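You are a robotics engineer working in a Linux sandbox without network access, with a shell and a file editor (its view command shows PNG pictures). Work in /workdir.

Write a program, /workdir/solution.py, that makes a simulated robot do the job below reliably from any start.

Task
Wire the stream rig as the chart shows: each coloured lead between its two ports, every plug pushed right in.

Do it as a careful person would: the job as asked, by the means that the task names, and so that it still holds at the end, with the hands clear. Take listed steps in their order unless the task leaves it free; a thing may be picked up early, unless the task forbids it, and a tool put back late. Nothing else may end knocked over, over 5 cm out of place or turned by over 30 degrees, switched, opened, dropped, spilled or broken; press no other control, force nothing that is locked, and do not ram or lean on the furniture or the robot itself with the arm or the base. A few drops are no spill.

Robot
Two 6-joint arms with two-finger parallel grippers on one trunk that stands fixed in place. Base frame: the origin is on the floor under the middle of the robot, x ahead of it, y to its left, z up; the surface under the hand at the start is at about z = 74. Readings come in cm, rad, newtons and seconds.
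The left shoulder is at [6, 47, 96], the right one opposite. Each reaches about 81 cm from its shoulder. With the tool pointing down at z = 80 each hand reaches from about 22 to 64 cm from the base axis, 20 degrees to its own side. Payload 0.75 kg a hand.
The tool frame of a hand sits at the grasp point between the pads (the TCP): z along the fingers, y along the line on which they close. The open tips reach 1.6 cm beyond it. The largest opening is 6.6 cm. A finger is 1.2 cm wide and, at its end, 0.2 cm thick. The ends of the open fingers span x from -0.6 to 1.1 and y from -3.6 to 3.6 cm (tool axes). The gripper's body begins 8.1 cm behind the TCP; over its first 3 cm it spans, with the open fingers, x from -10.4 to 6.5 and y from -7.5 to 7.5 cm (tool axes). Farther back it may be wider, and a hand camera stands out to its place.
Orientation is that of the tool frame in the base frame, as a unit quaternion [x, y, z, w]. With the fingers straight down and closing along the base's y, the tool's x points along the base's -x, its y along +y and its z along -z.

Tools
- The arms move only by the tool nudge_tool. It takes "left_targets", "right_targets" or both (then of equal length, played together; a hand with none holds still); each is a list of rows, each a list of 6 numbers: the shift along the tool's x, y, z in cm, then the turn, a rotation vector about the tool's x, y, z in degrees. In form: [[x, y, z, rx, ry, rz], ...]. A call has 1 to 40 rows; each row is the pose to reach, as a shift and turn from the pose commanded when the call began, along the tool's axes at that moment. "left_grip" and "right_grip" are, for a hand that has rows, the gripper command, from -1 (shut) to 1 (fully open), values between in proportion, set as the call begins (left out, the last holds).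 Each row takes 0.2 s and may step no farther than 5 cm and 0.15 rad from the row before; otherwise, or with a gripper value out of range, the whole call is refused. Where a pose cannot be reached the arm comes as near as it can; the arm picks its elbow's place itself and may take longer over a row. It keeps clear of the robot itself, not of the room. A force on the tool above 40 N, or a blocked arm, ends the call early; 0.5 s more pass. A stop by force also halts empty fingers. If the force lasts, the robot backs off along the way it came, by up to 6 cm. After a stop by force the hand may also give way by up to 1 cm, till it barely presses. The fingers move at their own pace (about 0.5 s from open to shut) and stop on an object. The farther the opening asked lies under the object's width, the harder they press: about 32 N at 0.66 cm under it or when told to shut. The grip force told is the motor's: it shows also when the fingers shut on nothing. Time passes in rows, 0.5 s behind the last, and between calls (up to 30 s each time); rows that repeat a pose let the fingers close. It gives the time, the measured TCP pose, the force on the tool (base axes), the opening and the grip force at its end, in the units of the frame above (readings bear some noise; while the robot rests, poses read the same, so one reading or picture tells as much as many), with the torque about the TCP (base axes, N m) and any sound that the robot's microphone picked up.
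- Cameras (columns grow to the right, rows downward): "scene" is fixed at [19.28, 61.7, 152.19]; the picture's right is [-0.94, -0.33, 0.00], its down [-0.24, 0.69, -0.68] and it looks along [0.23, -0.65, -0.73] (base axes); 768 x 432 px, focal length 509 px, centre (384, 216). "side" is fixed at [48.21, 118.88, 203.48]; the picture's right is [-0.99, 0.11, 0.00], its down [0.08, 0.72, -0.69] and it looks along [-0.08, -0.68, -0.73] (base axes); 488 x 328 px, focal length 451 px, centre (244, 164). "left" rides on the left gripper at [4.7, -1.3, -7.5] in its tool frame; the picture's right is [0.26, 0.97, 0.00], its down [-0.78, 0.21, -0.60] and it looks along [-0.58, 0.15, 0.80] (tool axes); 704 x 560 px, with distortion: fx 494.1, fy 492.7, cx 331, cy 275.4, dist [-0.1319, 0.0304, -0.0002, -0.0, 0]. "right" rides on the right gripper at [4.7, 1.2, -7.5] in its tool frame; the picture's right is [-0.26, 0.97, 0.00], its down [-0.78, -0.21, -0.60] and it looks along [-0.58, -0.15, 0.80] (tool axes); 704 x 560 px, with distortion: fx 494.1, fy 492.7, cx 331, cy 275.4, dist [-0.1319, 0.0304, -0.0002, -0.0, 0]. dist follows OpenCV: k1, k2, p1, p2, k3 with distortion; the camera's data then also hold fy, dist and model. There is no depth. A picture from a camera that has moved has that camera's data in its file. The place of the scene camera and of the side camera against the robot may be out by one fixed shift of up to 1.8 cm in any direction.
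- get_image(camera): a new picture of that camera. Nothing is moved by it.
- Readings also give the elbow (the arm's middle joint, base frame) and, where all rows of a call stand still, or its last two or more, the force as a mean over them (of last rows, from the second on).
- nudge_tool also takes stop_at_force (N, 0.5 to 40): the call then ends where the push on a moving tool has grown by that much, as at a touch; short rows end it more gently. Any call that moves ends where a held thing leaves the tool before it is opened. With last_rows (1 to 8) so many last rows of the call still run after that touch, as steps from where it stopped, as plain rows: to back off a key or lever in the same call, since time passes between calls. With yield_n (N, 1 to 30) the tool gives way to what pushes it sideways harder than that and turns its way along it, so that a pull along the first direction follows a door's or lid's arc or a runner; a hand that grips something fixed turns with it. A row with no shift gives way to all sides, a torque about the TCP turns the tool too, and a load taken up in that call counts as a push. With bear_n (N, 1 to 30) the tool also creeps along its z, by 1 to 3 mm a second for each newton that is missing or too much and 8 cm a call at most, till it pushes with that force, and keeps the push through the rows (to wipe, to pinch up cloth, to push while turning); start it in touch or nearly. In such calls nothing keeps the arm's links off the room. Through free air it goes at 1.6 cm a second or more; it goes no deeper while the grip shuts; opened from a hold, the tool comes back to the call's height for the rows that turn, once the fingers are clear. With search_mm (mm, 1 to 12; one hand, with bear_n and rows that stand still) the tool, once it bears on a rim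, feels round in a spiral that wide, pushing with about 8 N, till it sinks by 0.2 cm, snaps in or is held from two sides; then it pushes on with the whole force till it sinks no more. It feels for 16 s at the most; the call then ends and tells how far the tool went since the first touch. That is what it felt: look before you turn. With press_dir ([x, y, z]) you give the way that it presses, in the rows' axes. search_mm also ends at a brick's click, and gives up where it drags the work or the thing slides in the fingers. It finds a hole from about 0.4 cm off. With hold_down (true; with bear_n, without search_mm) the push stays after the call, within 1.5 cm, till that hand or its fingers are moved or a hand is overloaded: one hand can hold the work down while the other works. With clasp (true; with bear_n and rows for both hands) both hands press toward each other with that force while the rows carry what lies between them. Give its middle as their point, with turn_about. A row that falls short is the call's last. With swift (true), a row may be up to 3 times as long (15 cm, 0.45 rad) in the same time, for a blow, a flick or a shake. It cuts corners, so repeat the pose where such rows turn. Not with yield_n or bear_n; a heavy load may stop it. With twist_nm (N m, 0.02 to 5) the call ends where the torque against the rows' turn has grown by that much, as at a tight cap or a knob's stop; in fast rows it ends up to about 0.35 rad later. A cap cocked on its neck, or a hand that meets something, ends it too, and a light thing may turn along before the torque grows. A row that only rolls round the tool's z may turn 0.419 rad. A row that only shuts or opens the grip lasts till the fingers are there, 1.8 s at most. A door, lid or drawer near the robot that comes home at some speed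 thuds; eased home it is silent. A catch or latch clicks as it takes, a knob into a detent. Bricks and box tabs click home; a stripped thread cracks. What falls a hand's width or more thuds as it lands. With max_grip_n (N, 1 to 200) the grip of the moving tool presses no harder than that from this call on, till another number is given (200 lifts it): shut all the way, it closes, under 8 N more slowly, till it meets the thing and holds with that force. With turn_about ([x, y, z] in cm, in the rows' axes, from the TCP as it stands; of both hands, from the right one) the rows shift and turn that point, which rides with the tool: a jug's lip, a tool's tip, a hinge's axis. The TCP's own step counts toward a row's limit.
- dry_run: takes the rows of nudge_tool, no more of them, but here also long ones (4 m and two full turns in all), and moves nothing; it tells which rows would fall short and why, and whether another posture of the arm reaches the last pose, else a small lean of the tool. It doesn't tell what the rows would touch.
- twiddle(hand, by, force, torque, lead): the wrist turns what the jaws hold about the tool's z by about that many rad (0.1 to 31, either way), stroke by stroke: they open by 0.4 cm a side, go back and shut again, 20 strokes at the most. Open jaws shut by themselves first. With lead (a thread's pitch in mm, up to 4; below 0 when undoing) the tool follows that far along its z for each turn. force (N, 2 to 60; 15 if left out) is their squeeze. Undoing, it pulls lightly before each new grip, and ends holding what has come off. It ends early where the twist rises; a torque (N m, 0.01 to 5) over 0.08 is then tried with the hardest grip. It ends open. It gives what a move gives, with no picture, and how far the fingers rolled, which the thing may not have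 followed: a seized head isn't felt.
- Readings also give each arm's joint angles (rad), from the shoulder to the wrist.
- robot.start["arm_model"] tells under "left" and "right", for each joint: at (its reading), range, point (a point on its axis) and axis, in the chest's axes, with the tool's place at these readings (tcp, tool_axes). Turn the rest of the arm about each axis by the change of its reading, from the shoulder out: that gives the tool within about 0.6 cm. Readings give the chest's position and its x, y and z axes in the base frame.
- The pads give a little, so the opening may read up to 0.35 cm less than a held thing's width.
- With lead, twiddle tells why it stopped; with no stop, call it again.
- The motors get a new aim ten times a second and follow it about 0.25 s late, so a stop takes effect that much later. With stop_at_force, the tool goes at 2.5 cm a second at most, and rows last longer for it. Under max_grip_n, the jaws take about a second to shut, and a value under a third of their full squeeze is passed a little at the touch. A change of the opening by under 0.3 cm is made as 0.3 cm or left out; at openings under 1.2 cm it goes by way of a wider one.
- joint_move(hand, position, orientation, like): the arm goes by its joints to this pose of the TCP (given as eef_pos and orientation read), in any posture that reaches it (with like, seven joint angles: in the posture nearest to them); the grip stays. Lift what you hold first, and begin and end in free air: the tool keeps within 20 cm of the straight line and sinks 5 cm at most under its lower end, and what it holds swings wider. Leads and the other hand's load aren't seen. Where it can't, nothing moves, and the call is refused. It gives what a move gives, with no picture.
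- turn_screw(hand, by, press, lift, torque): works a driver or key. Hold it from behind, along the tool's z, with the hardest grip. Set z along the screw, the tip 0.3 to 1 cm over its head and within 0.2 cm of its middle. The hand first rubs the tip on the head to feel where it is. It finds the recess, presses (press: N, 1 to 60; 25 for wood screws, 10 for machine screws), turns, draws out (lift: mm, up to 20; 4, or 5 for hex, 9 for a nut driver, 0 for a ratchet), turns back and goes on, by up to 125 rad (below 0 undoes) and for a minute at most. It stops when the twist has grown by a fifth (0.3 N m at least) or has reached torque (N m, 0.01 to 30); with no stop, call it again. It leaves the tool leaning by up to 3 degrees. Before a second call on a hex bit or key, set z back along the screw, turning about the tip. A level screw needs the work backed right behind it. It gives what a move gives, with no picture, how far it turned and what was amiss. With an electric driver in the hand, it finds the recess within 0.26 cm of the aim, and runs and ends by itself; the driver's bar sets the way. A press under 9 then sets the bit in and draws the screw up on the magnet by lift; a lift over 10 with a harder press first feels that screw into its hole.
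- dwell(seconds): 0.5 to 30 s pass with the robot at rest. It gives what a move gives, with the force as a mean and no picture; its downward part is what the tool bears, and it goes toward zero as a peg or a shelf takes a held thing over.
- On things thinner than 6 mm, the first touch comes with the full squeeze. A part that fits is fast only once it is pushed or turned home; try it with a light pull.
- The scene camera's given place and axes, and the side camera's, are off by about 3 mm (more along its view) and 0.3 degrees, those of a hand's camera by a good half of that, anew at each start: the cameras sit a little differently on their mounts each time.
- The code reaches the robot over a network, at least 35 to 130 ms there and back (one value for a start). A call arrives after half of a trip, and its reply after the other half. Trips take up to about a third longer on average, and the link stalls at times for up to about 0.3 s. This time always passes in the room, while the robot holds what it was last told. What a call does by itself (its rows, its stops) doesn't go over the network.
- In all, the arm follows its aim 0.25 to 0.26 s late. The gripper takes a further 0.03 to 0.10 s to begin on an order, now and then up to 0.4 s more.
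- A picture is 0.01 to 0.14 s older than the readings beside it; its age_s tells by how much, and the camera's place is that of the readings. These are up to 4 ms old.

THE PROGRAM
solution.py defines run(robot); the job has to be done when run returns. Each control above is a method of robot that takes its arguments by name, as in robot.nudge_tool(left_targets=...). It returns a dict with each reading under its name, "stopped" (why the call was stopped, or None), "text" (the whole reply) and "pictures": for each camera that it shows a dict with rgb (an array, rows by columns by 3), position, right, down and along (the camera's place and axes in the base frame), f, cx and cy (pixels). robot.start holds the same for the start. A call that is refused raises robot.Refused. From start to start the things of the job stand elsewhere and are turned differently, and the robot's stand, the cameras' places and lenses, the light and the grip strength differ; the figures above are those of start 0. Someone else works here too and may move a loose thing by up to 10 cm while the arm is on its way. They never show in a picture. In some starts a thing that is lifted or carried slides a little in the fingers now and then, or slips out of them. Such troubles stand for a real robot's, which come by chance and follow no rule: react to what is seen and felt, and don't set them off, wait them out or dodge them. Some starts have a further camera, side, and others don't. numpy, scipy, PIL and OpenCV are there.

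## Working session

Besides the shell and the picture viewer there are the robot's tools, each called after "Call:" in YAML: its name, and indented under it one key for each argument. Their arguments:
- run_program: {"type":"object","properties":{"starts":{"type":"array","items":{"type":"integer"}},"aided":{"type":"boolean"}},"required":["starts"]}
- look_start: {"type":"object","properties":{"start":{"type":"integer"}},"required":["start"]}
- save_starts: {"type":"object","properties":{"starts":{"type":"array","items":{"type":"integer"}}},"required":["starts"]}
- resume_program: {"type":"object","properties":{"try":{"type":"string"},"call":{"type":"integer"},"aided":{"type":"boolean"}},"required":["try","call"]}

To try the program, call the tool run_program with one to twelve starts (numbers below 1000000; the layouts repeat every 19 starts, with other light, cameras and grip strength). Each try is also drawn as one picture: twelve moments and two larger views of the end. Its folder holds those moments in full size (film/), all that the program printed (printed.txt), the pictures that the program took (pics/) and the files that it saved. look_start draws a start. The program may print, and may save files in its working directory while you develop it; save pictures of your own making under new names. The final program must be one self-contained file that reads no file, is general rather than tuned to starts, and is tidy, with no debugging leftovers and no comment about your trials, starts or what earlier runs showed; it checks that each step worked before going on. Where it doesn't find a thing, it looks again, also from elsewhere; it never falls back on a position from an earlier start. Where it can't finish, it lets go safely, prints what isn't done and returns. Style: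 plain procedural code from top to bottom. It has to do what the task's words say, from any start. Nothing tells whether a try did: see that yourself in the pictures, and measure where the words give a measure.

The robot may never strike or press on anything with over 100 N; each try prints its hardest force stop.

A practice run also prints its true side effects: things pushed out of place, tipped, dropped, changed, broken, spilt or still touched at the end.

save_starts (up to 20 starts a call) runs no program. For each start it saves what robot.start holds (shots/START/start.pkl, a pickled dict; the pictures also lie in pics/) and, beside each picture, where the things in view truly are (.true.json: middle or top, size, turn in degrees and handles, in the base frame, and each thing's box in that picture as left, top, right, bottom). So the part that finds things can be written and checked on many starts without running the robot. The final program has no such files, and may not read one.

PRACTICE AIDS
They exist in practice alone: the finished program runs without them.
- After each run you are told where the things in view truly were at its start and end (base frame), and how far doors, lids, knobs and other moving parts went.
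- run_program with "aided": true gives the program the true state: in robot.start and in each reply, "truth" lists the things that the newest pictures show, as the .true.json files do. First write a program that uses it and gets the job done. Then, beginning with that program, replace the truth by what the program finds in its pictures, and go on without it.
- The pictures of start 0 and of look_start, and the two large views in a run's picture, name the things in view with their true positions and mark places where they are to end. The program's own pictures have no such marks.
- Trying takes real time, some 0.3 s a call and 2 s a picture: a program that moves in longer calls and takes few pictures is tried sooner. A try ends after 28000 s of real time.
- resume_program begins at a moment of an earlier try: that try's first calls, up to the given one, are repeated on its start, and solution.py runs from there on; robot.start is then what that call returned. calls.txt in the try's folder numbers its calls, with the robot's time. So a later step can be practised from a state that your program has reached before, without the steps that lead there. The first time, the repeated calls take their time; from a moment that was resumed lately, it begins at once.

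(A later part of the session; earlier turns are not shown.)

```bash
    return trim, lag


def shove(job, trim, lag):
    """Pushes the held plug straight in, harder as long as it stands still; True if it was heard to snap home."""
    hand, tip = job.held["hand"], PLUGS[job.held["kind"]]["tip"]
    force, depth = 3, tip_depth(job, trim)
    for _ in range(14):
        if "snap" in job.reading["text"] or job.reading["stopped"] or force > (12 if depth < 0.3 else 29):
            break
        goal = trim @ before_port(job, -min(tip, max(depth, 0) + 0.6))
        press(job, hand, goal, job.held["pose"][:3, 3], force, lag)
        before, depth = depth, tip_depth(job, trim)
        force = force + 5 if depth - before < 0.2 else max(3, force - 2)
    return "snap" in job.reading["text"]


def plug_in(job, entered):
    """Pushes the held plug home, lining it up anew as often as it sticks, and lets go; True if it was heard to snap."""
    hand, port, size = job.held["hand"], job.held["port"], PLUGS[job.held["kind"]]
    aim, jams = np.zeros(3), 0
    for _ in range(8):
        trim, lag = (see_held(job)[1], job.lag[hand]) if entered else line_up(job, aim)
        snapped = shove(job, trim, lag)
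        pose = seat(port) if snapped else see_held(job)[0]
        go(job, hand, tool_pose(job, hand), 0.7)
        if pose[0, 3] > -HOME:
            job.gaps[port] = 0
            let_go(job, hand)
            return snapped
        miss = apply(pose, [size["tip"], 0, 0]) - seat(port)[:3, 3]
        jams += miss[0] > 0.45
        entered = miss[0] > 0.45 and not entered
        if not entered:
            aim = np.clip(aim - 0.5 * miss * [0, 1, 1], -0.25, 0.25)
            go(job, hand, shifted(tool_pose(job, hand), np.r_[-miss[0] - 1.2, 0, 0, 0, 0, 0]), 1.0)
            if jams > 3 or jams > 1 and miss[0] > size["tip"] - 0.6:
                break
    raise Amiss(f"the {job.held['colour']} plug did not go into {PORTS[port]['name']}")


def move_plug(job, plug, place=None, height=CARRY_Z):
    """Takes a loose plug at this height to the given pose on the table, or else into its port."""
    colour, port, size = plug["colour"], plug["port"], PLUGS[plug["kind"]]
    target, lift = seat(port) if place is None else place, 0.6 if job.misses[port] % 3 else 0.2
    plug, view = find_again(job, plug, *choose_grip(job, plug, target)[1:])
    job.misses[port] += 1
    _, hand, tilt = choose_grip(job, plug, target, [view["hand"]])
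    if hand is None:
        raise Amiss(f"the {colour} plug is out of reach")
    entry, back = overlay(view, plug)
    footprint = np.mgrid[-size["long"]:size["tip"] + 0.4:0.3, -0.8:0.9:0.8, :1].reshape(3, -1).T
    while back < 6 and beneath(job, apply(upright(plug), footprint - [back, 0, 0])):
        back += 0.5
    job.checked.clear()
    on_edge = take_hold(job, hand, plug, tilt, finger_room(view, plug) if entry is None else (0.7, 0.7), entry, lift)
    job.offers[port] += place is None
    job.misses[port] = 2 if place is None and job.offers[port] % 2 == 0 else 0
    forget(job, colour, middle(plug))
    if back:
        go(job, hand, frame(position=upright(plug)[:3, :3] @ [-back, 0, 0.1]) @ tool_pose(job, hand), 1.5)
    go(job, hand, raised(tool_pose(job, hand), height), 2.0)
    if on_edge:
        spread_out(job)
    elif place is not None:
        job.laid[port].append(middle(plug | {"pose": place})[:2])
        put_down(job, place)
    else:
        swing(job, hand, raised(before_port(job, 4), height))
        if not plug_in(job, False):
            job.silent.add(port)
        job.misses[port] = job.offers[port] = 0
        inspect(job, port)


def ajar(job):
    """The ports whose plugs need another push: they stand out, did not snap, or at the very end are not quite snug."""
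    last = len(job.gaps) == len(PORTS)
    return [port for port, gap in job.gaps.items()
            if port in job.silent or gap > (SNUG if last and port not in job.pushed else HOME)]


def push_again(job, port):
    """Takes hold of a plug that is in its port and pushes it home."""
    inspect(job, port)
    if port not in ajar(job):
        return
    job.silent.discard(port)
    if len(job.gaps) == len(PORTS):
        job.pushed.add(port)
    plug = seated(job, port)
    _, hand, tilt = choose_grip(job, plug, seat(port))
    if hand is None:
        raise Amiss(f"{PORTS[port]['name']} is out of reach")
    take_turn(job, hand)
    travel(job, hand, lookout(plug["pose"] @ hold(plug["kind"], tilt)))
    take_hold(job, hand, plug, tilt, (0.55, 0.55))
    del job.gaps[port]
    job.checked.clear()
    plug_in(job, True)
    inspect(job, port)


# ---- Moving a lead by its cable ----

PINCH = 2.4


def choose_pinch(job, table, colour, line, stations, route_from):
    """The cheapest hand (None if there is none) and route for pinching a cable at one of these (point, cost) pairs."""
    others, patch = other_leads(table, colour), np.mgrid[-2.4:-0.7:0.2, -1.6:1.7:0.2, :1].reshape(3, -1).T
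    options, best = [], (np.inf, None, None)
    for k, extra in stations:
        zone = apply(lying("JACK", *line[k], course(line, k)), patch)
        extra += (12 * others[cell_of(zone)].mean() + 3 * (1 - table.covers[colour][cell_of(line[k])])
                  + 20 * max(0, overhang(line[k]) + 0.5))
        options += [(extra + max(1.5 * tilt, -2.5 * tilt), k, tilt, yaw)
                    for tilt in np.radians([0, 15, 30, 42, -15, -25]) for yaw in (0, np.pi)]
    for extra, k, tilt, yaw in sorted(options):
        route = route_from(line, k, lying("JACK", *line[k], course(line, k) + yaw) @ hold("JACK", tilt, 0))
        if cramped(job, route[0]) or any(beneath(job, apply(pose, hand_points(PINCH))) for pose in route):
            continue
        for hand in HANDS:
            cost = extra
            for pose in job.slips[hand]:
                cost += 2 * max(0, 1 - np.linalg.norm(step_between(pose, route[0]) / [3, 3, 3, 0.4, 0.4, 0.4]))
            for pose in route:
                cost += strain(job, hand, pose, PINCH) / 2 if cost < best[0] else 0
            if cost < best[0]:
                best = (cost, hand, route)
    return best[1:]


def take_cable(job, colour, hand, route):
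    """Sets the fingertips on the table round a cable, pinches it and takes it along the route; back, if that fails."""
    grasp, height = route[0], route[0][2, 3]
    take_turn(job, hand)
    job.checked.clear()
    job.slips[hand].append(grasp)
    travel(job, hand, raised(grasp, height + 3), PINCH)
    settle(job, hand, raised(grasp, height + 0.6), 0.35, 2, 1.2)
    go(job, hand, raised(grasp, height + 0.1), 1.2)
    nudge(job, hand, [[0.0] * 6] * 8, bear_n=2, press_dir=(-grasp[2, :3]).tolist())
    if tool_pose(job, hand)[2, 3] > height + 0.8 or not 0.15 < grip(job, hand, 0) < 0.65:
        let_go(job, hand)
        raise Amiss(f"the {colour} cable was not pinched properly")
    job.loose[colour], passed = [], [raised(grasp, height + 1)]
    try:
        for pose in route[1:]:
            swing(job, hand, pose, 2.0)
            passed.append(pose)
        job.slips[hand].pop()
    except Amiss:
        for pose in passed[::-1] if job.reading[f"{hand}_width"] > 0.15 else []:
            swing(job, hand, pose, 2.0)
        raise
    finally:
        let_go(job, hand)


def carry_route(y, line, k, grasp):
    """From a grasp at this point: up over the plugs, across to y, and down backward so that they face the rig."""
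    half = np.clip(len(line) // 2, k - 15, k + 15)
    ahead, hang = line[[half - 60, half + 60]].mean(0) - line[half], CELL * max(k, len(line) - k) - 1.7
    across, held = course(line, half, 20), frame(position=[*-line[k], 0]) @ grasp
    axis = wrapped(across + np.copysign(np.pi / 2, ahead @ [-np.sin(across), np.cos(across)]))
    y -= np.clip(0.5 * ahead @ [-np.sin(axis), np.cos(axis)], -3, 3)
    up = [frame(turn([0, lean, 0]), [*np.clip(line[k] + share * ahead, [APEX_X, -39], [-13, 39]), z])
          for share, z, lean in ((0.2, 7, 0), (0.7, 15, -0.2), (1.2, hang + 5, -0.4))]
    down = [frame(turn([0, lean, 0]) @ turn([0, 0, -axis]), [APEX_X + way, y, z])
            for way, z, lean in ((13, hang + 5, -0.4), (min(hang - 1, 20), hang + 1, -0.4),
                                 (min(hang - 7, 14), hang - 3.5, -0.2), (5, 9, 0), (0, 1, 0))]
    return [grasp] + [pose @ held for pose in up + down]


def tug_route(shift, lift, line, k, grasp):
    """From a grasp at this point: up by lift, along x by shift while turning the plug toward the rig, and down."""
    held, spin = frame(position=[*-line[k], 0]) @ grasp, turn([0, 0, np.clip(-wrapped(course(line, k) + np.pi), -1, 1)])
    x = max(line[k, 0] + shift, APEX_X) if shift < 0 else min(line[k, 0] + shift, -10)
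    y = np.clip(line[k, 1], lift - 42, 42 - lift)
    return [grasp, raised(grasp, grasp[2, 3] + lift), frame(spin, [x, y, lift]) @ held, frame(spin, [x, y, 1]) @ held]


def tug(job, table, plug):
    """Draws a plug that can't be taken as it lies into the open, or back onto the table, by its cable."""
    colour = plug["colour"]
    shift, lift = (12, 12) if overhang(middle(plug)) > -2 else (-6, 1) if middle(plug)[0] > -14 else (4, 1)
    line = table.lines[colour][::1 if plug["port"] == ports_of(job, colour)[0] else -1]
    stations = [(k, k / 20) for k in range(40, len(line) - 50, 5)]
    hand, route = choose_pinch(job, table, colour, line, stations, partial(tug_route, shift, lift))
    if hand is None:
        raise Amiss(f"the {colour} lead is out of reach")
    take_cable(job, colour, hand, route)


# ---- The steps of the job ----

STEPS = 100


def handle(job, table, plug, spot=None):
    """Takes a loose plug to its port, or to about this spot (x, y, yaw).

    After one miss the plug is first laid in a better place, after two it is tugged by its cable, and so on in turn.
    """
    port = plug["port"]
    awkward, y, home = job.misses[port] % 3, middle(plug)[1], PORTS[port]["y"]
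    if spot is None and (awkward or choose_grip(job, plug, seat(port))[1] is None):
        nearer = np.median([y + np.clip(home - y, -3, 3), home, -rig_pose(job)[1, 3]])
        spot = np.array([LAID_X, nearer, 0.5 * heading(plug["pose"])])
    place = None if spot is None else resting_place(job, table, plug, spot)
    if "lost" in plug or spot is not None and place is None or awkward == 2:
        job.misses[port] += 1
        tug(job, table, plug)
    else:
        move_plug(job, plug, place)


def carry(job, table, colour, y):
    """Lifts a whole lead by its middle and lays it down at y, or as far toward there as one hand can take it.

    A lead whose middle can't be pinched is first drawn farther onto the table by a plug.
    """
    line, half = table.lines[colour], len(table.lines[colour]) // 2
    job.carries[colour] += 1
    job.misses[colour] += 1
    plugs = [plug for plug in table.plugs if plug["colour"] == colour and "lost" not in plug]
    reach = 15 if len(plugs) == 2 else half - 48
    stations = [(k, abs(k - half) / 4) for k in range(half - reach, half + reach + 1, 3) if overhang(line[k]) < 0.3]
    for share in (1, 0.8, 0.6, 0.4) if job.misses[colour] % 3 else ():
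        goal = np.clip(line[half, 1] + share * (y - line[half, 1]), PLACES[0], PLACES[-1])
        hand, route = choose_pinch(job, table, colour, line, stations, partial(carry_route, goal))
        if hand:
            take_cable(job, colour, hand, route)
            for key in colour, *ports_of(job, colour):
                job.misses[key] = 0
            return
    plug = min(plugs, key=lambda plug: middle(plug)[0] + 5 * job.misses[plug["port"]])
    x = min(middle(plug)[0] + 4 + 1.5 * max(0, nearest_pinch(job) - line[half, 0]), -6)
    handle(job, table, plug, np.array([x, np.clip(middle(plug)[1], -28, 28), 0.5 * heading(plug["pose"])]))


def rescue(job, table):
    """Brings back a plug that hangs over the table's edge; False if there is none."""
    for number, plug in enumerate(table.plugs):
        colour, mate = plug["colour"], table.plugs[number ^ 1]
        if "lost" in plug and overhang(middle(plug)) > 0 and job.rescues[colour] < 9:
            job.rescues[colour] += 1
            if mate["port"] in job.gaps or job.rescues[colour] % 4 == 0:
                tug(job, table, plug)
            else:
                carry(job, table, colour, np.clip(middle(mate)[1], -27, 27))
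            return True
    return False


def unhook(job, table):
    """Undoes a crossing between leads that are wound round each other; False if there is none that can be undone."""
    for _, number, spot in unhookings(job, table)[:40] if sum(job.unhooked.values()) < 12 else ():
        plug = table.plugs[number]
        place = lying(plug["kind"], *spot)
        if choose_grip(job, plug, place)[1]:
            job.unhooked[plug["port"]] += 1
            move_plug(job, plug, place, 8.0 if job.gaps else 5.5)
            return True
    return False


def next_step(job):
    """Does whatever comes next; True once every plug has been seen to be home."""
    unchecked = sorted(set(job.gaps) - job.checked)
    if job.wiring is None:
        find_bearings(job)
    elif ajar(job):
        push_again(job, ajar(job)[0])
    elif len(job.gaps) < len(PORTS):
        table = survey(job)
        moves = [] if rescue(job, table) or unhook(job, table) else plan(job, table)
        for plug, y in moves[:1]:
            if y is None:
                handle(job, table, plug)
            else:
                carry(job, table, plug["colour"], y)
    elif unchecked:
        beside = unchecked[0] + 1
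        inspect(job, beside if beside in unchecked else unchecked[0])
    else:
        return True
    return False


def recover(job):
    """Lays down what is held, or else just lets go of it."""
    if job.held:
        hand = job.held["hand"]
        try:
            put_down(job)
        except Amiss:
            job.held = None
            grip(job, hand, 3.2)


def withdraw(job):
    """Takes both hands up and clear of the work."""
    for hand in HANDS:
        try:
            park(job, hand)
        except Amiss as trouble:
            print(f"The {hand} hand could not be parked: {trouble}.")


def new_job(robot):
    """Everything that is known and remembered during the job."""
    return SimpleNamespace(
        robot=robot, reading=robot.start, arms={hand: load_arm(robot.start, hand) for hand in HANDS},
        lag={hand: np.zeros(6) for hand in HANDS},  # how far each joint's command lies beyond its reading
        errors=np.zeros(len(PRIOR)), doubt=np.diag(PRIOR ** 2), sightings=[],
        wiring=None,  # the colour of the lead for each port
        loose={},  # by colour, the plugs that lie on the table
        held=None,  # the plug in the fingers, with its pose in the tool's frame
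        gaps={},  # by port, how far the plug in it stands out
        checked=set(),  # the ports that were seen closely since anything was last touched
        silent=set(), pushed=set(),  # the ports whose plugs did not snap, and those that had their last push
        # What has been attempted and where, so that the next attempt differs.
        misses=Counter(), offers=Counter(), carries=Counter(), unhooked=Counter(), rescues=Counter(), spreads=Counter(),
        searches=0, blanks=defaultdict(list), slips=defaultdict(list), laid=defaultdict(list))


def run(robot):
    job, done, last_trouble = new_job(robot), False, None
    for _ in range(STEPS):
        try:
            done = next_step(job)
        except Exception as trouble:
            last_trouble = trouble
            recover(job)
        if done:
            break
    withdraw(job)
    if done:
        print("Every plug was seen to be home in its port.")
    else:
        undone = ", ".join(port["name"] for k, port in enumerate(PORTS) if job.gaps.get(k, 1) > HOME)
        print(f"Not done: {undone or 'the last check'} (last trouble: {last_trouble}).")
EOF
PYTHONPATH=dev python3 - <<'EOF'
from ed import edit
edit('src/1_core.py',("from collections import Counter, defaultdict\n","from collections import Counter, defaultdict\nfrom functools import partial\n"))
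edit('src/debug_tail.py',('''    d = step_between(v["guess"], v["camera"]) if "guess" in v else np.zeros(6)
    _t(f"   pic {v['id']} {hand[0]} {_LOG[-1]['tag']} marks {v['marks']} {v['sure']}", d[:3])''','''    _t(f"   pic {v['id']} {hand[0]} {_LOG[-1]['tag']} marks {_M[0]} {len(job.sightings) > _M[1]}", _M[2]); _M[1] = len(job.sightings)
_M = [0, 0, 0]
def _a_locate(r, view, guess, *a): _M[0], _M[2] = (r[2] < 1).sum(), step_between(guess, r[0])[:3]
_wrap("locate", _a_locate)'''),
('_wrap("put_down", before','_wrap("take_hold", lambda r, job, *a: r and _t("!! AMISS EDGE", job.reading[job.held["hand"] + "_width"]))\n_wrap("put_down", before'))
EOF
./build.sh final; awk 'length>120 {print FILENAME": "FNR": "length}' solution.py; wc solution.py; cat dev/t_pl2.py | head -30; cat dev/t_tab.py | head -40
```

```text
solution.py: 1334: 121
  1995  13637 101113 solution.py
import sys,glob,pickle,time,re; sys.path.insert(0,'.')
from sol import *
WIR='blue black black red blue yellow yellow red purple purple green orange green orange'.split()
nm=lambda p:('K' if p['colour']=='black' else p['colour'][0].upper())+'lr'[p['port']!=WIR.index(p['colour'])]
def jobfor(t): return SimpleNamespace(arms=t['arms'],errors=t['errors'],gaps=t['gaps'],misses=Counter(),carries=Counter(),offers=Counter(),unhooked=Counter())
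def show(tag,t):
    T=SimpleNamespace(**t); job=jobfor(t); t0=time.time(); mv=plan(job,T); cs=[nm(p)[0] for p in T.plugs[::2]]
    print(tag,'%.0fs %.1f'%(time.time()-t0,job.plan_cost),' '.join(f"{nm(p)[0]}{(middle(p)[1]+middle(q)[1])/2:.0f}" for p,q in sorted(zip(T.plugs[::2],T.plugs[1::2]),key=lambda p:-middle(p[0])[1])),*[f"{cs[a]}<{cs[b]}" for a,b in zip(*np.nonzero(T.under))],'|',' '.join(nm(p) if y is None else nm(p)[0]+'>%d'%y for p,y in mv),flush=True)
if __name__=='__main__':
    if len(sys.argv)>1:
        for a in sys.argv[1:]:
            tag,ks=a.split(':'); T=pickle.load(open(sorted(glob.glob('/workdir/runs/*'+tag))[-1]+'/tables.pkl','rb'))
            for k in ks.split(','): show(tag+':'+k,T[int(k)])
    else:
        best={}
        for d in sorted(glob.glob('/workdir/runs/0[2-9]*_start*')):
            try: T=pickle.load(open(d+'/tables.pkl','rb'))
            except: continue
            if T and 'arms' in T[0] and not T[0]['gaps'] and len(T[0]['plugs'])==14: best[int(d.split('start')[1])%19]=T[0]
        for s in sorted(best): show('L%d'%s,best[s])
from rl import *
import time,os,itertools
WIR='blue black black red blue yellow yellow red purple purple green orange green orange'.split()
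BGR=dict(blue=(255,120,0),black=(0,0,0),red=(0,0,255),yellow=(0,255,255),purple=(255,0,200),green=(0,200,0),orange=(0,140,255))
def picture(views,res=.115):
    X,Y=np.meshgrid(np.arange(2,-30,-res),np.arange(46,-46,-res),indexing='ij'); P=np.dstack([X,Y,X*0+.45]); out=np.zeros(X.shape+(3,),np.float32); best=np.zeros(X.shape)
    for v in views:
        px=np.float32(project(v['camera'],P)); ray=P-v['camera'][:3,3]
        q=(sample(v['free'],px)>.99)*abs(ray[...,2])/np.linalg.norm(ray,axis=2)*((ray@v['camera'][:3,2])>1)
        im=cv2.remap(v['rgb'],px,None,cv2.INTER_LINEAR); im=im*150/np.percentile(im[q>0],70); m=q>best; out[m]=im[m]; best[m]=q[m]
    return np.uint8(np.clip(out[...,::-1],0,255)).copy(), lambda p:(int((46-p[1])/res),int((2-p[0])/res))
if __name__=='__main__':
  ims=[]
  for s in sys.argv[1:]:
    new=glob.glob(f'/workdir/runs/018_start{s}')
    L=load(f'01[678]_start{s}'); views=[tint(view_of(L[k])) for k in ([10,11] if new else [2,4,6,8,12,15])]
    t=time.time(); covers,seen=map_table(views,HUES); im,px=picture(views); courses={}; txt=''
    for c in HUES:
        kind=PORTS[WIR.index(c)]['kind']; fits=[f for v in views for f in find_plugs(v,c,kind)]; ps=best_plugs(fits,3)
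        txt+=f" {c[:3]} "+','.join('%.2f%s'%(p['worth'],'E'*int(abs(p['pose'][2,2])<.5)) for p in ps); ps=sorted(ps[:2],key=lambda p:-middle(p)[1])
        if len(ps)<2: continue
        courses[c]=follow_cable(covers,seen,[p|{'root':tail(p)[:2]} for p in ps]); txt+='/%.0f'%np.linalg.norm(np.diff(courses[c][0][2:-2],axis=0),axis=1).sum()
        cv2.polylines(im,[np.int32([px(p) for p in courses[c][0][1:-1]])],False,(255,255,255),1)
    links=''
    for a,b in itertools.combinations(courses,2):
        cs=crossings(courses[a],courses[b])
        for sg,top,real,at in cs:
            if real: cv2.circle(im,px(at),8,BGR[a if top else b],2)
        if any(c[2] for c in cs) or sum(c[0] for c in cs): links+=f" {a[:3]}-{b[:3]}:{sum(c[0] for c in cs)}"
    print(s,'%.1fs'%(time.time()-t),txt,'|',links); cv2.putText(im,s,(3,20),0,.7,(0,255,255),2); ims.append(im)
  mont(ims,2,'/workdir/view/a.png',1)
```

```bash
cd /workdir && wc src/*.py solution.py dev/sol_before.py && awk 'length>120{print FILENAME": "FNR": "length}' solution.py && cat build.sh && cat src/1_core.py
```

```text
   310   2218  16102 src/1_core.py
   302   1825  13699 src/2_arm.py
   226   1644  12027 src/3_plug.py
   137   1026   7722 src/4_table.py
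   236   1827  13694 src/5_plan.py
   774   5097  37859 src/6_job.py
    81    787   7096 src/debug_tail.py
  1995  13637 101113 solution.py
  1783  12662  95350 dev/sol_before.py
  5844  40723 304662 total
solution.py: 1334: 121
#!/bin/bash
cd /workdir
python3 - "$1" <<'PY'
import sys,glob
s="\n\n".join(open(f).read().strip("\n")+"\n" for f in sorted(glob.glob('src/[0-9]_*.py')))
open('dev/sol.py','w').write(s)
open('solution.py','w').write(s+("" if sys.argv[1]=="final" else open('src/debug_tail.py').read()))
PY
python3 -c "import sys; sys.path.insert(0,'dev'); import sol"
"""Wires the stream rig as its wall chart shows.

The hands' cameras find the rig by its lettering, which also shows each arm's errors, and read the chart. Then, step by
step, the table is surveyed, the work is put in an order that buries or tangles no lead, and either the next plug is
pushed into its port or a whole lead is carried to a better place. At the end every plug is looked at in its port.

Lengths are in cm and angles in rad; poses are 4 x 4 matrices. Unless said otherwise they are in the rig's frame: its
origin lies on the table under the middle of the boxes' fronts, x runs into the boxes, y to the left and z up.
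"""
import itertools
from collections import Counter, defaultdict
from functools import partial
from types import SimpleNamespace

import cv2
import numpy as np
from PIL import Image, ImageDraw, ImageFont
from scipy.spatial.transform import Rotation


class Amiss(Exception):
    """A step did not work."""


# ---- Geometry ----

def turn(vector):
    return Rotation.from_rotvec(vector).as_matrix()


def frame(rotation=np.eye(3), position=(0, 0, 0)):
    pose = np.eye(4)
    pose[:3, :3], pose[:3, 3] = rotation, position
    return pose


def apply(pose, points):
    return np.asarray(points) @ pose[:3, :3].T + pose[:3, 3]


def inverse(pose):
    return frame(pose[:3, :3].T, -pose[:3, :3].T @ pose[:3, 3])


def shifted(pose, step):
    """The pose after a step: a shift and a rotation vector, both in the outer frame's axes."""
    return frame(turn(step[3:]) @ pose[:3, :3], pose[:3, 3] + step[:3])


def step_between(start, goal):
    return np.r_[goal[:3, 3] - start[:3, 3], Rotation.from_matrix(goal[:3, :3] @ start[:3, :3].T).as_rotvec()]


def raised(pose, height):
    return frame(pose[:3, :3], [*pose[:2, 3], max(pose[2, 3], height)])


def heading(pose):
    return np.arctan2(pose[1, 0], pose[0, 0])


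def wrapped(angle):
    return (angle + np.pi) % (2 * np.pi) - np.pi


# ---- What the rig looks like ----

PORT_Z, TOP_Z, DEPTH, WALL_X = 4.05, 7.05, 10.6, 11.0
PITCH, BOX_GAP, RIG_WIDTH = 4.4, 1.0, 75.4
# From left to right: the name, its printed width, the box's width, its colour and its ports.
BOXES = [("CONSOLE", 8.05, 9.4, (170, 170, 160), ("LAN", "VIDEO")),
         ("CAPTURE", 8.04, 9.4, (76, 78, 80), ("VIDEO", "USB")),
         ("ROUTER", 8.09, 9.4, (40, 62, 88), ("LAN 1", "LAN 2")),
         ("MINI PC", 9.01, 13.8, (42, 42, 42), ("LAN", "USB 1", "USB 2")),
         ("INTERFACE", 11.66, 13.8, (52, 78, 64), ("USB", "MIC", "PHONES")),
         ("PREAMP", 5.85, 6.8, (165, 148, 105), ("OUT",)),
         ("PHONES AMP", 5.78, 6.8, (78, 48, 34), ("IN",))]
LABEL_WIDTH = {"LAN": 2.84, "USB": 2.84, "MIC": 2.48, "OUT": 2.81, "IN": 1.4}
# Each letter's advance, offset and inked width, in capital heights.
LETTERS = {"A": (1.05, -.024, 1.0), "B": (1.05, -.009, .895), "C": (1.05, -.009, .954), "D": (1.05, .002, .886),
           "E": (.969, .004, .815), "F": (.888, .03, .773), "H": (1.05, -.03, .872), "I": (.404, -.015, .211),
           "L": (.888, .008, .746), "M": (1.211, -.016, 1.018), "N": (1.05, -.017, .872), "O": (1.131, -.026, 1.018),
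           "P": (.969, .004, .846), "R": (1.05, .01, .898), "S": (.969, -.029, .893), "T": (.888, -.005, .869),
           "U": (1.05, -.019, .879), "V": (.969, -.009, .91), "1": (.808, -.114, .474), "2": (.808, -.046, .711),
           " ": (.404, 0, 0)}
HOLES = {"LAN": (1.29, 0.91), "VIDEO": (1.52, 0.56), "USB": (1.33, 0.56), "JACK": (0.73, 0.73)}
TEXELS = 40


def stamp(sheet, shape, y, height, width, tall, colour):
    """Paints a 0..1 shape, stretched to width x tall cm, on a sheet about the point (y, height)."""
    scale = np.array([width / shape.shape[1], tall / shape.shape[0]]) * TEXELS
    centre = np.array([40 - y, height]) * TEXELS
    corner = np.floor(centre - scale * shape.shape[::-1] / 2).astype(int) - 2
    size = np.ceil(scale * shape.shape[::-1]).astype(int) + 5
    soft = cv2.GaussianBlur(np.pad(shape, 20), (0, 0), 0.4 / scale[0], sigmaY=0.4 / scale[1])
    offset = centre - corner - scale * (np.array(soft.shape[::-1]) - 1) / 2
    alpha = cv2.warpAffine(soft, np.c_[np.diag(scale), offset], tuple(size))[..., None]
    area = sheet[corner[1]:corner[1] + size[1], corner[0]:corner[0] + size[0]]
    area += alpha * (np.float32(colour) - area)


def write(sheet, word, y, height, width, colour):
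    """Paints a word on a sheet whose rows run upward; gives the y of each letter."""
    sheet, height = sheet[::-1], (len(sheet) - 1) / TEXELS - 0.3 - height
    cap = width / sum(LETTERS[letter][0] for letter in word)
    edge, middles = y + width / 2, []
    for letter in word:
        advance, offset, ink = LETTERS[letter]
        if ink:
            canvas = Image.new("L", (300, 300))
            ImageDraw.Draw(canvas).text((20, 20), letter, fill=255, font=ImageFont.load_default(200), stroke_width=6)
            middles.append(edge - (advance / 2 + offset) * cap)
            shape = np.float32(canvas.crop(canvas.getbbox())) / 255
            stamp(sheet, shape, middles[-1], height, ink * cap, 1.03 * cap, colour)
        edge -= advance * cap
    return middles


def draw_rig():
    """Drawings of the rig's front and top, its ports, and its marks (x, y, z, half width, half height)."""
    front = np.full((12 * TEXELS, 80 * TEXELS, 3), 28, np.float32)
    top = front.copy()
    slab = np.ones((200, 800), np.float32)
    disc = cv2.circle(np.zeros((201, 201), np.float32), (100, 100), 100, 1, -1)
    ports, marks, edge = [], [], RIG_WIDTH / 2
    stamp(front, slab, 0, 1.25, 79.0, 1.0, (50, 32, 22))
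    for name, name_width, width, colour, labels in BOXES:
        y = edge - width / 2
        edge -= width + BOX_GAP
        ink = (25, 25, 22) if sum(colour) > 400 else (175, 175, 165)
        stamp(front, slab, y, 4.85, width, 6.2, colour)
        stamp(top, slab, y, 0.2 + DEPTH / 2, width, DEPTH + 0.2, colour)
        for k in range(5):
            stamp(top, slab, y, 0.3 + 7.01 + 0.648 * k, 0.73 * width, 0.24, (22, 22, 20))
        marks += [(8.3, y + side * 0.365 * width, TOP_Z, 1.0, 1.8) for side in (-1, 1)]
        marks += [(4.54, m, TOP_Z, 0.9, 1.0) for m in write(top, name, y, 4.54, name_width, ink)]
        for k, label in enumerate(labels):
            at = y - (k - (len(labels) - 1) / 2) * PITCH
            kind = label.split()[0] if label.split()[0] in HOLES else "JACK"
            ports.append({"name": f"{name} {label}", "kind": kind, "y": at})
            (wide, tall), shape = HOLES[kind], disc if kind == "JACK" else slab
            stamp(front, shape, at, 0.3 + PORT_Z, wide + 0.14, tall + 0.14, (125, 125, 120))
            stamp(front, shape, at, 0.3 + PORT_Z, wide, tall, (28, 28, 28))
            marks.append((0, at, PORT_Z, wide / 2 + 0.25, tall / 2 + 0.25))
            size = LABEL_WIDTH.get(label, 3.69)
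            marks += [(0, m, PORT_Z + 2.067, 0.6, 0.68) for m in write(front, label, at, PORT_Z + 2.067, size, ink)]
            marks += [(1.155, m, TOP_Z, 0.6, 0.7) for m in write(top, label, at, 1.155, size, ink)]
    return front, top, ports, np.array(marks)


FRONT, TOP, PORTS, MARKS = draw_rig()


# ---- Finding where a hand's camera is, from the rig in its picture ----

# Every picture is redrawn as this ideal lens would take it.
LENS, SIZE = np.array([[494.0, 0, 380], [0, 494, 310], [0, 0, 1]]), (800, 620)
# In the tool's frame: the cameras, and the corners of a shut finger.
MOUNT = {hand: frame(Rotation.from_euler("ZYX", [yaw, 0, -36.62], degrees=True).as_matrix(), place)
         for hand, yaw, place in (("left", 75.12, [4.71, -1.25, -7.57]), ("right", 104.85, [4.71, 1.26, -7.46]))}
FINGER = np.array([[-2.94, .73, -6], [-.26, 0, 1.52], [.76, 0, 1.52], [.71, .19, 1.63], [2.04, 3, -5], [-2.94, 5, -6]])
KNUCKLE = np.array([[2.07, 0, -5], [2.07, 6, -5], [-2.94, 6, -6], [-2.94, .73, -6]])


def project(camera, points):
    local = (np.asarray(points) - camera[:3, 3]) @ camera[:3, :3]
    return local[..., :2] / np.maximum(local[..., 2:], 0.05) * LENS[0, 0] + LENS[:2, 2]


def rays_through(columns, rows):
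    across, down = np.meshgrid((columns - LENS[0, 2]) / LENS[0, 0], (rows - LENS[1, 2]) / LENS[0, 0])
    return np.float32(np.dstack([across, down, np.ones(across.shape)]))


PIXEL_RAYS = rays_through(np.arange(SIZE[0]), np.arange(SIZE[1]))


def plane_points(camera, axis, level, rays=PIXEL_RAYS):
    """Where the pixels' rays meet the plane on which a coordinate has the given level."""
    rays = rays @ np.float32(camera[:3, :3].T)
    reach = np.float32(level - camera[axis, 3]) / (rays[..., axis] + np.float32(1e-9))
    return np.float32(camera[:3, 3]) + rays * np.where(reach > 0, np.minimum(reach, 1e3), 1e3)[..., None]


def render_rig(camera, rays=PIXEL_RAYS, blur=1.0):
    """The drawn rig as this camera would see it, and the pixels that it covers."""
    picture, seen = np.zeros(rays.shape, np.float32), np.zeros(rays.shape[:2], bool)
    distance = np.hypot(camera[0, 3], camera[2, 3] - TOP_Z) * 1.15
    for sheet, axis, level, span in ((TOP, 2, TOP_Z, DEPTH), (FRONT, 0, 0, TOP_Z)):
        facing = (camera[axis, 3] - level) * (1 if axis else -1) / distance
        if facing < 0.05:
            continue
        points = plane_points(camera, axis, level, rays)
        up, across = points[..., 2 - axis], points[..., 1]
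        inside = (up > 0) & (up < span) & (abs(across) < RIG_WIDTH / 2)
        sigma = 0.7 * blur * TEXELS * distance / LENS[0, 0]
        soft = cv2.GaussianBlur(sheet, (0, 0), sigma, sigmaY=sigma / max(facing, 0.25))
        picture[inside] = cv2.remap(soft, (40 - across) * TEXELS, (up + 0.3) * TEXELS, cv2.INTER_LINEAR)[inside]
        seen |= inside
    return picture, seen


def finger_mask(hand, opening, margin):
    mask = np.zeros(SIZE[::-1], np.uint8)
    for side, corners in itertools.product((-1, 1), (FINGER, KNUCKLE)):
        pixels = project(MOUNT[hand], (corners + [0, opening / 2, 0]) * [1, side, 1])
        cv2.fillPoly(mask, [cv2.convexHull(np.int32(np.round(pixels)))], 1)
    return cv2.dilate(mask, cv2.getStructuringElement(cv2.MORPH_ELLIPSE, (2 * margin + 1,) * 2)) > 0


def develop(picture, hand, opening):
    """A view: the picture without distortion, the pixels off the fingers and the camera's pose as the arm reads it."""
    lens = np.array([[picture["f"], 0, picture["cx"]], [0, picture["fy"], picture["cy"]], [0, 0, 1]])
    maps = cv2.initUndistortRectifyMap(lens, np.array(picture["dist"], float), None, LENS, SIZE, cv2.CV_32FC1)
    rgb = cv2.remap(np.float32(picture["rgb"]), *maps, cv2.INTER_CUBIC)
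    inside = cv2.remap(np.ones(picture["rgb"].shape[:2], np.uint8), *maps, cv2.INTER_NEAREST)
    inside = cv2.erode(inside, np.ones((5, 5), np.uint8)) > 0
    axes = Rotation.from_matrix(np.c_[picture["right"], picture["down"], picture["along"]]).as_matrix()
    return {"rgb": rgb, "grey": cv2.GaussianBlur(rgb.mean(2), (0, 0), 0.7), "hand": hand,
            "free": inside & ~finger_mask(hand, opening, 9), "clear": inside & ~finger_mask(hand, opening, 6),
            "read": frame(axes, picture["position"])}


def match_marks(view, camera, reach):
    """The rig's marks that are found within reach (pixels) of where this camera would see them, and their pixels."""
    drawn, seen = render_rig(camera)
    drawn, usable = drawn.mean(2), seen & view["free"]
    points, pixels = [], []
    for x, y, z, wide, tall in MARKS:
        up = np.array([1, 0, 0] if x else [0, 0, 1])
        corners = project(camera, [np.array([x, y + a * wide, z]) + b * tall * up
                                   for a, b in ((-1, -1), (1, -1), (1, 1), (-1, 1))])
        low, high = np.int32(corners.min(0)), np.int32(corners.max(0)) + 2
        if (low < reach).any() or (high + reach > SIZE).any() or cv2.contourArea(np.float32(corners)) < 90:
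            continue
        window = np.s_[low[1]:high[1], low[0]:high[0]]
        shape = cv2.fillPoly(np.zeros(usable[window].shape, np.uint8), [np.int32(np.round(corners - low))], 1)
        mask = shape * usable[window]
        if mask.sum() < 0.7 * shape.sum() or drawn[window][mask > 0].std() < 3:
            continue
        scores = cv2.matchTemplate(view["grey"][low[1] - reach:high[1] + reach, low[0] - reach:high[0] + reach],
                                   drawn[window], cv2.TM_CCOEFF_NORMED, mask=mask)
        scores = np.nan_to_num(scores, nan=0, posinf=0, neginf=0)
        row, column = np.unravel_index(scores.argmax(), scores.shape)
        if scores[row, column] < 0.72 or not (0 < row < 2 * reach and 0 < column < 2 * reach):
            continue
        fine = [(a - c) / (2 * (a - 2 * b + c) - 1e-9) for a, b, c in
                (scores[row, column - 1:column + 2], scores[row - 1:row + 2, column])]
        points.append((x, y, z))
        pixels.append(project(camera, (x, y, z)) + [column - reach, row - reach] + fine)
    return np.reshape(points, (-1, 3)), np.reshape(pixels, (-1, 2))


def fit_camera(guess, spread, camera, points, pixels, tolerances):
    """The pose near the guess that sees the points at the pixels, how firmly they fix it, and each point's miss."""
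    stiffness = np.linalg.inv(spread)
    for tolerance in tolerances:
        now = project(camera, points)
        slopes = np.stack([(project(shifted(camera, 1e-4 * e), points) - now).ravel() / 1e-4 for e in np.eye(6)], 1)
        misses = np.linalg.norm(pixels - now, axis=1)
        weights = np.repeat(1 / (1 + (misses / tolerance) ** 2) ** 2, 2) / 0.6 ** 2
        evidence = slopes.T @ (slopes * weights[:, None])
        pull = slopes.T @ (weights * (pixels - now).ravel()) - stiffness @ step_between(guess, camera)
        camera = shifted(camera, np.linalg.solve(evidence + stiffness, pull))
    return camera, evidence, np.linalg.norm(pixels - project(camera, points), axis=1)


def colour_features(rgb):
    log = np.log(np.maximum(rgb, 0) + 12)
    return [log.mean(2), 3 * (log[..., 0] - log[..., 2]), 5 * (log[..., 1] - log.mean(2))]


def slide(large, small):
    return cv2.matchTemplate(np.float32(large), np.float32(small), cv2.TM_CCORR)


def rough_camera(view, guess, reach):
    """Shifts the camera so that the drawn rig, seen coarsely, lies on the pictured one; gives it and the likeness."""
    small = cv2.resize(view["rgb"], None, fx=0.2, fy=0.2, interpolation=cv2.INTER_AREA)
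    free = cv2.resize(np.float32(view["free"]), None, fx=0.2, fy=0.2, interpolation=cv2.INTER_AREA) > 0.99
    pad, (tall, wide) = reach // 5, free.shape
    rays = rays_through(np.arange(-pad, wide + pad) * 5 + 2, np.arange(-pad, tall + pad) * 5 + 2)
    drawn, seen = render_rig(guess, rays, 4)
    count = slide(seen, free) + 1e-3
    cross = first = second = 0
    for a, b in zip(colour_features(drawn), colour_features(small)):
        a, b = (a - a[seen].mean()) * seen, (b - b[free].mean()) * free
        sum_a, sum_b = slide(a, free), slide(seen, b)
        cross += slide(a, b) - sum_a * sum_b / count
        first += slide(a * a, free) - sum_a ** 2 / count
        second += slide(seen, b * b) - sum_b ** 2 / count
    scores = cross / np.sqrt(np.maximum(first * second, 1)) * np.minimum(count / (0.5 * count.max()), 1)
    row, column = np.unravel_index(scores.argmax(), scores.shape)
    shift = np.array([column - pad, row - pad]) * 5.0
    centre = np.mean(np.nonzero(seen[row:row + tall, column:column + wide] & free), 1)[::-1] * 5
    ray = rays_through(*(centre + shift))[0]
    depth = np.linalg.norm(plane_points(guess, 0, 1.0, ray) - guess[:3, 3]) / np.linalg.norm(ray)
    return shifted(guess, np.r_[guess[:3, :3] @ np.r_[shift / LENS[0, 0] * depth, 0], 0, 0, 0]), scores.max()


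def locate(view, guess, spread, camera, reaches):
    """Matches the marks and fits the camera in turn, ever more closely; gives what fit_camera gives."""
    for reach in reaches:
        points, pixels = match_marks(view, camera, reach)
        if len(points) < 2:
            return camera, np.zeros((6, 6)), np.zeros(0)
        tolerances = np.geomspace(2 * reach, max(1.5, reach / 4), 8)
        camera, evidence, misses = fit_camera(guess, spread, camera, points, pixels, tolerances)
    return camera, evidence, misses
```

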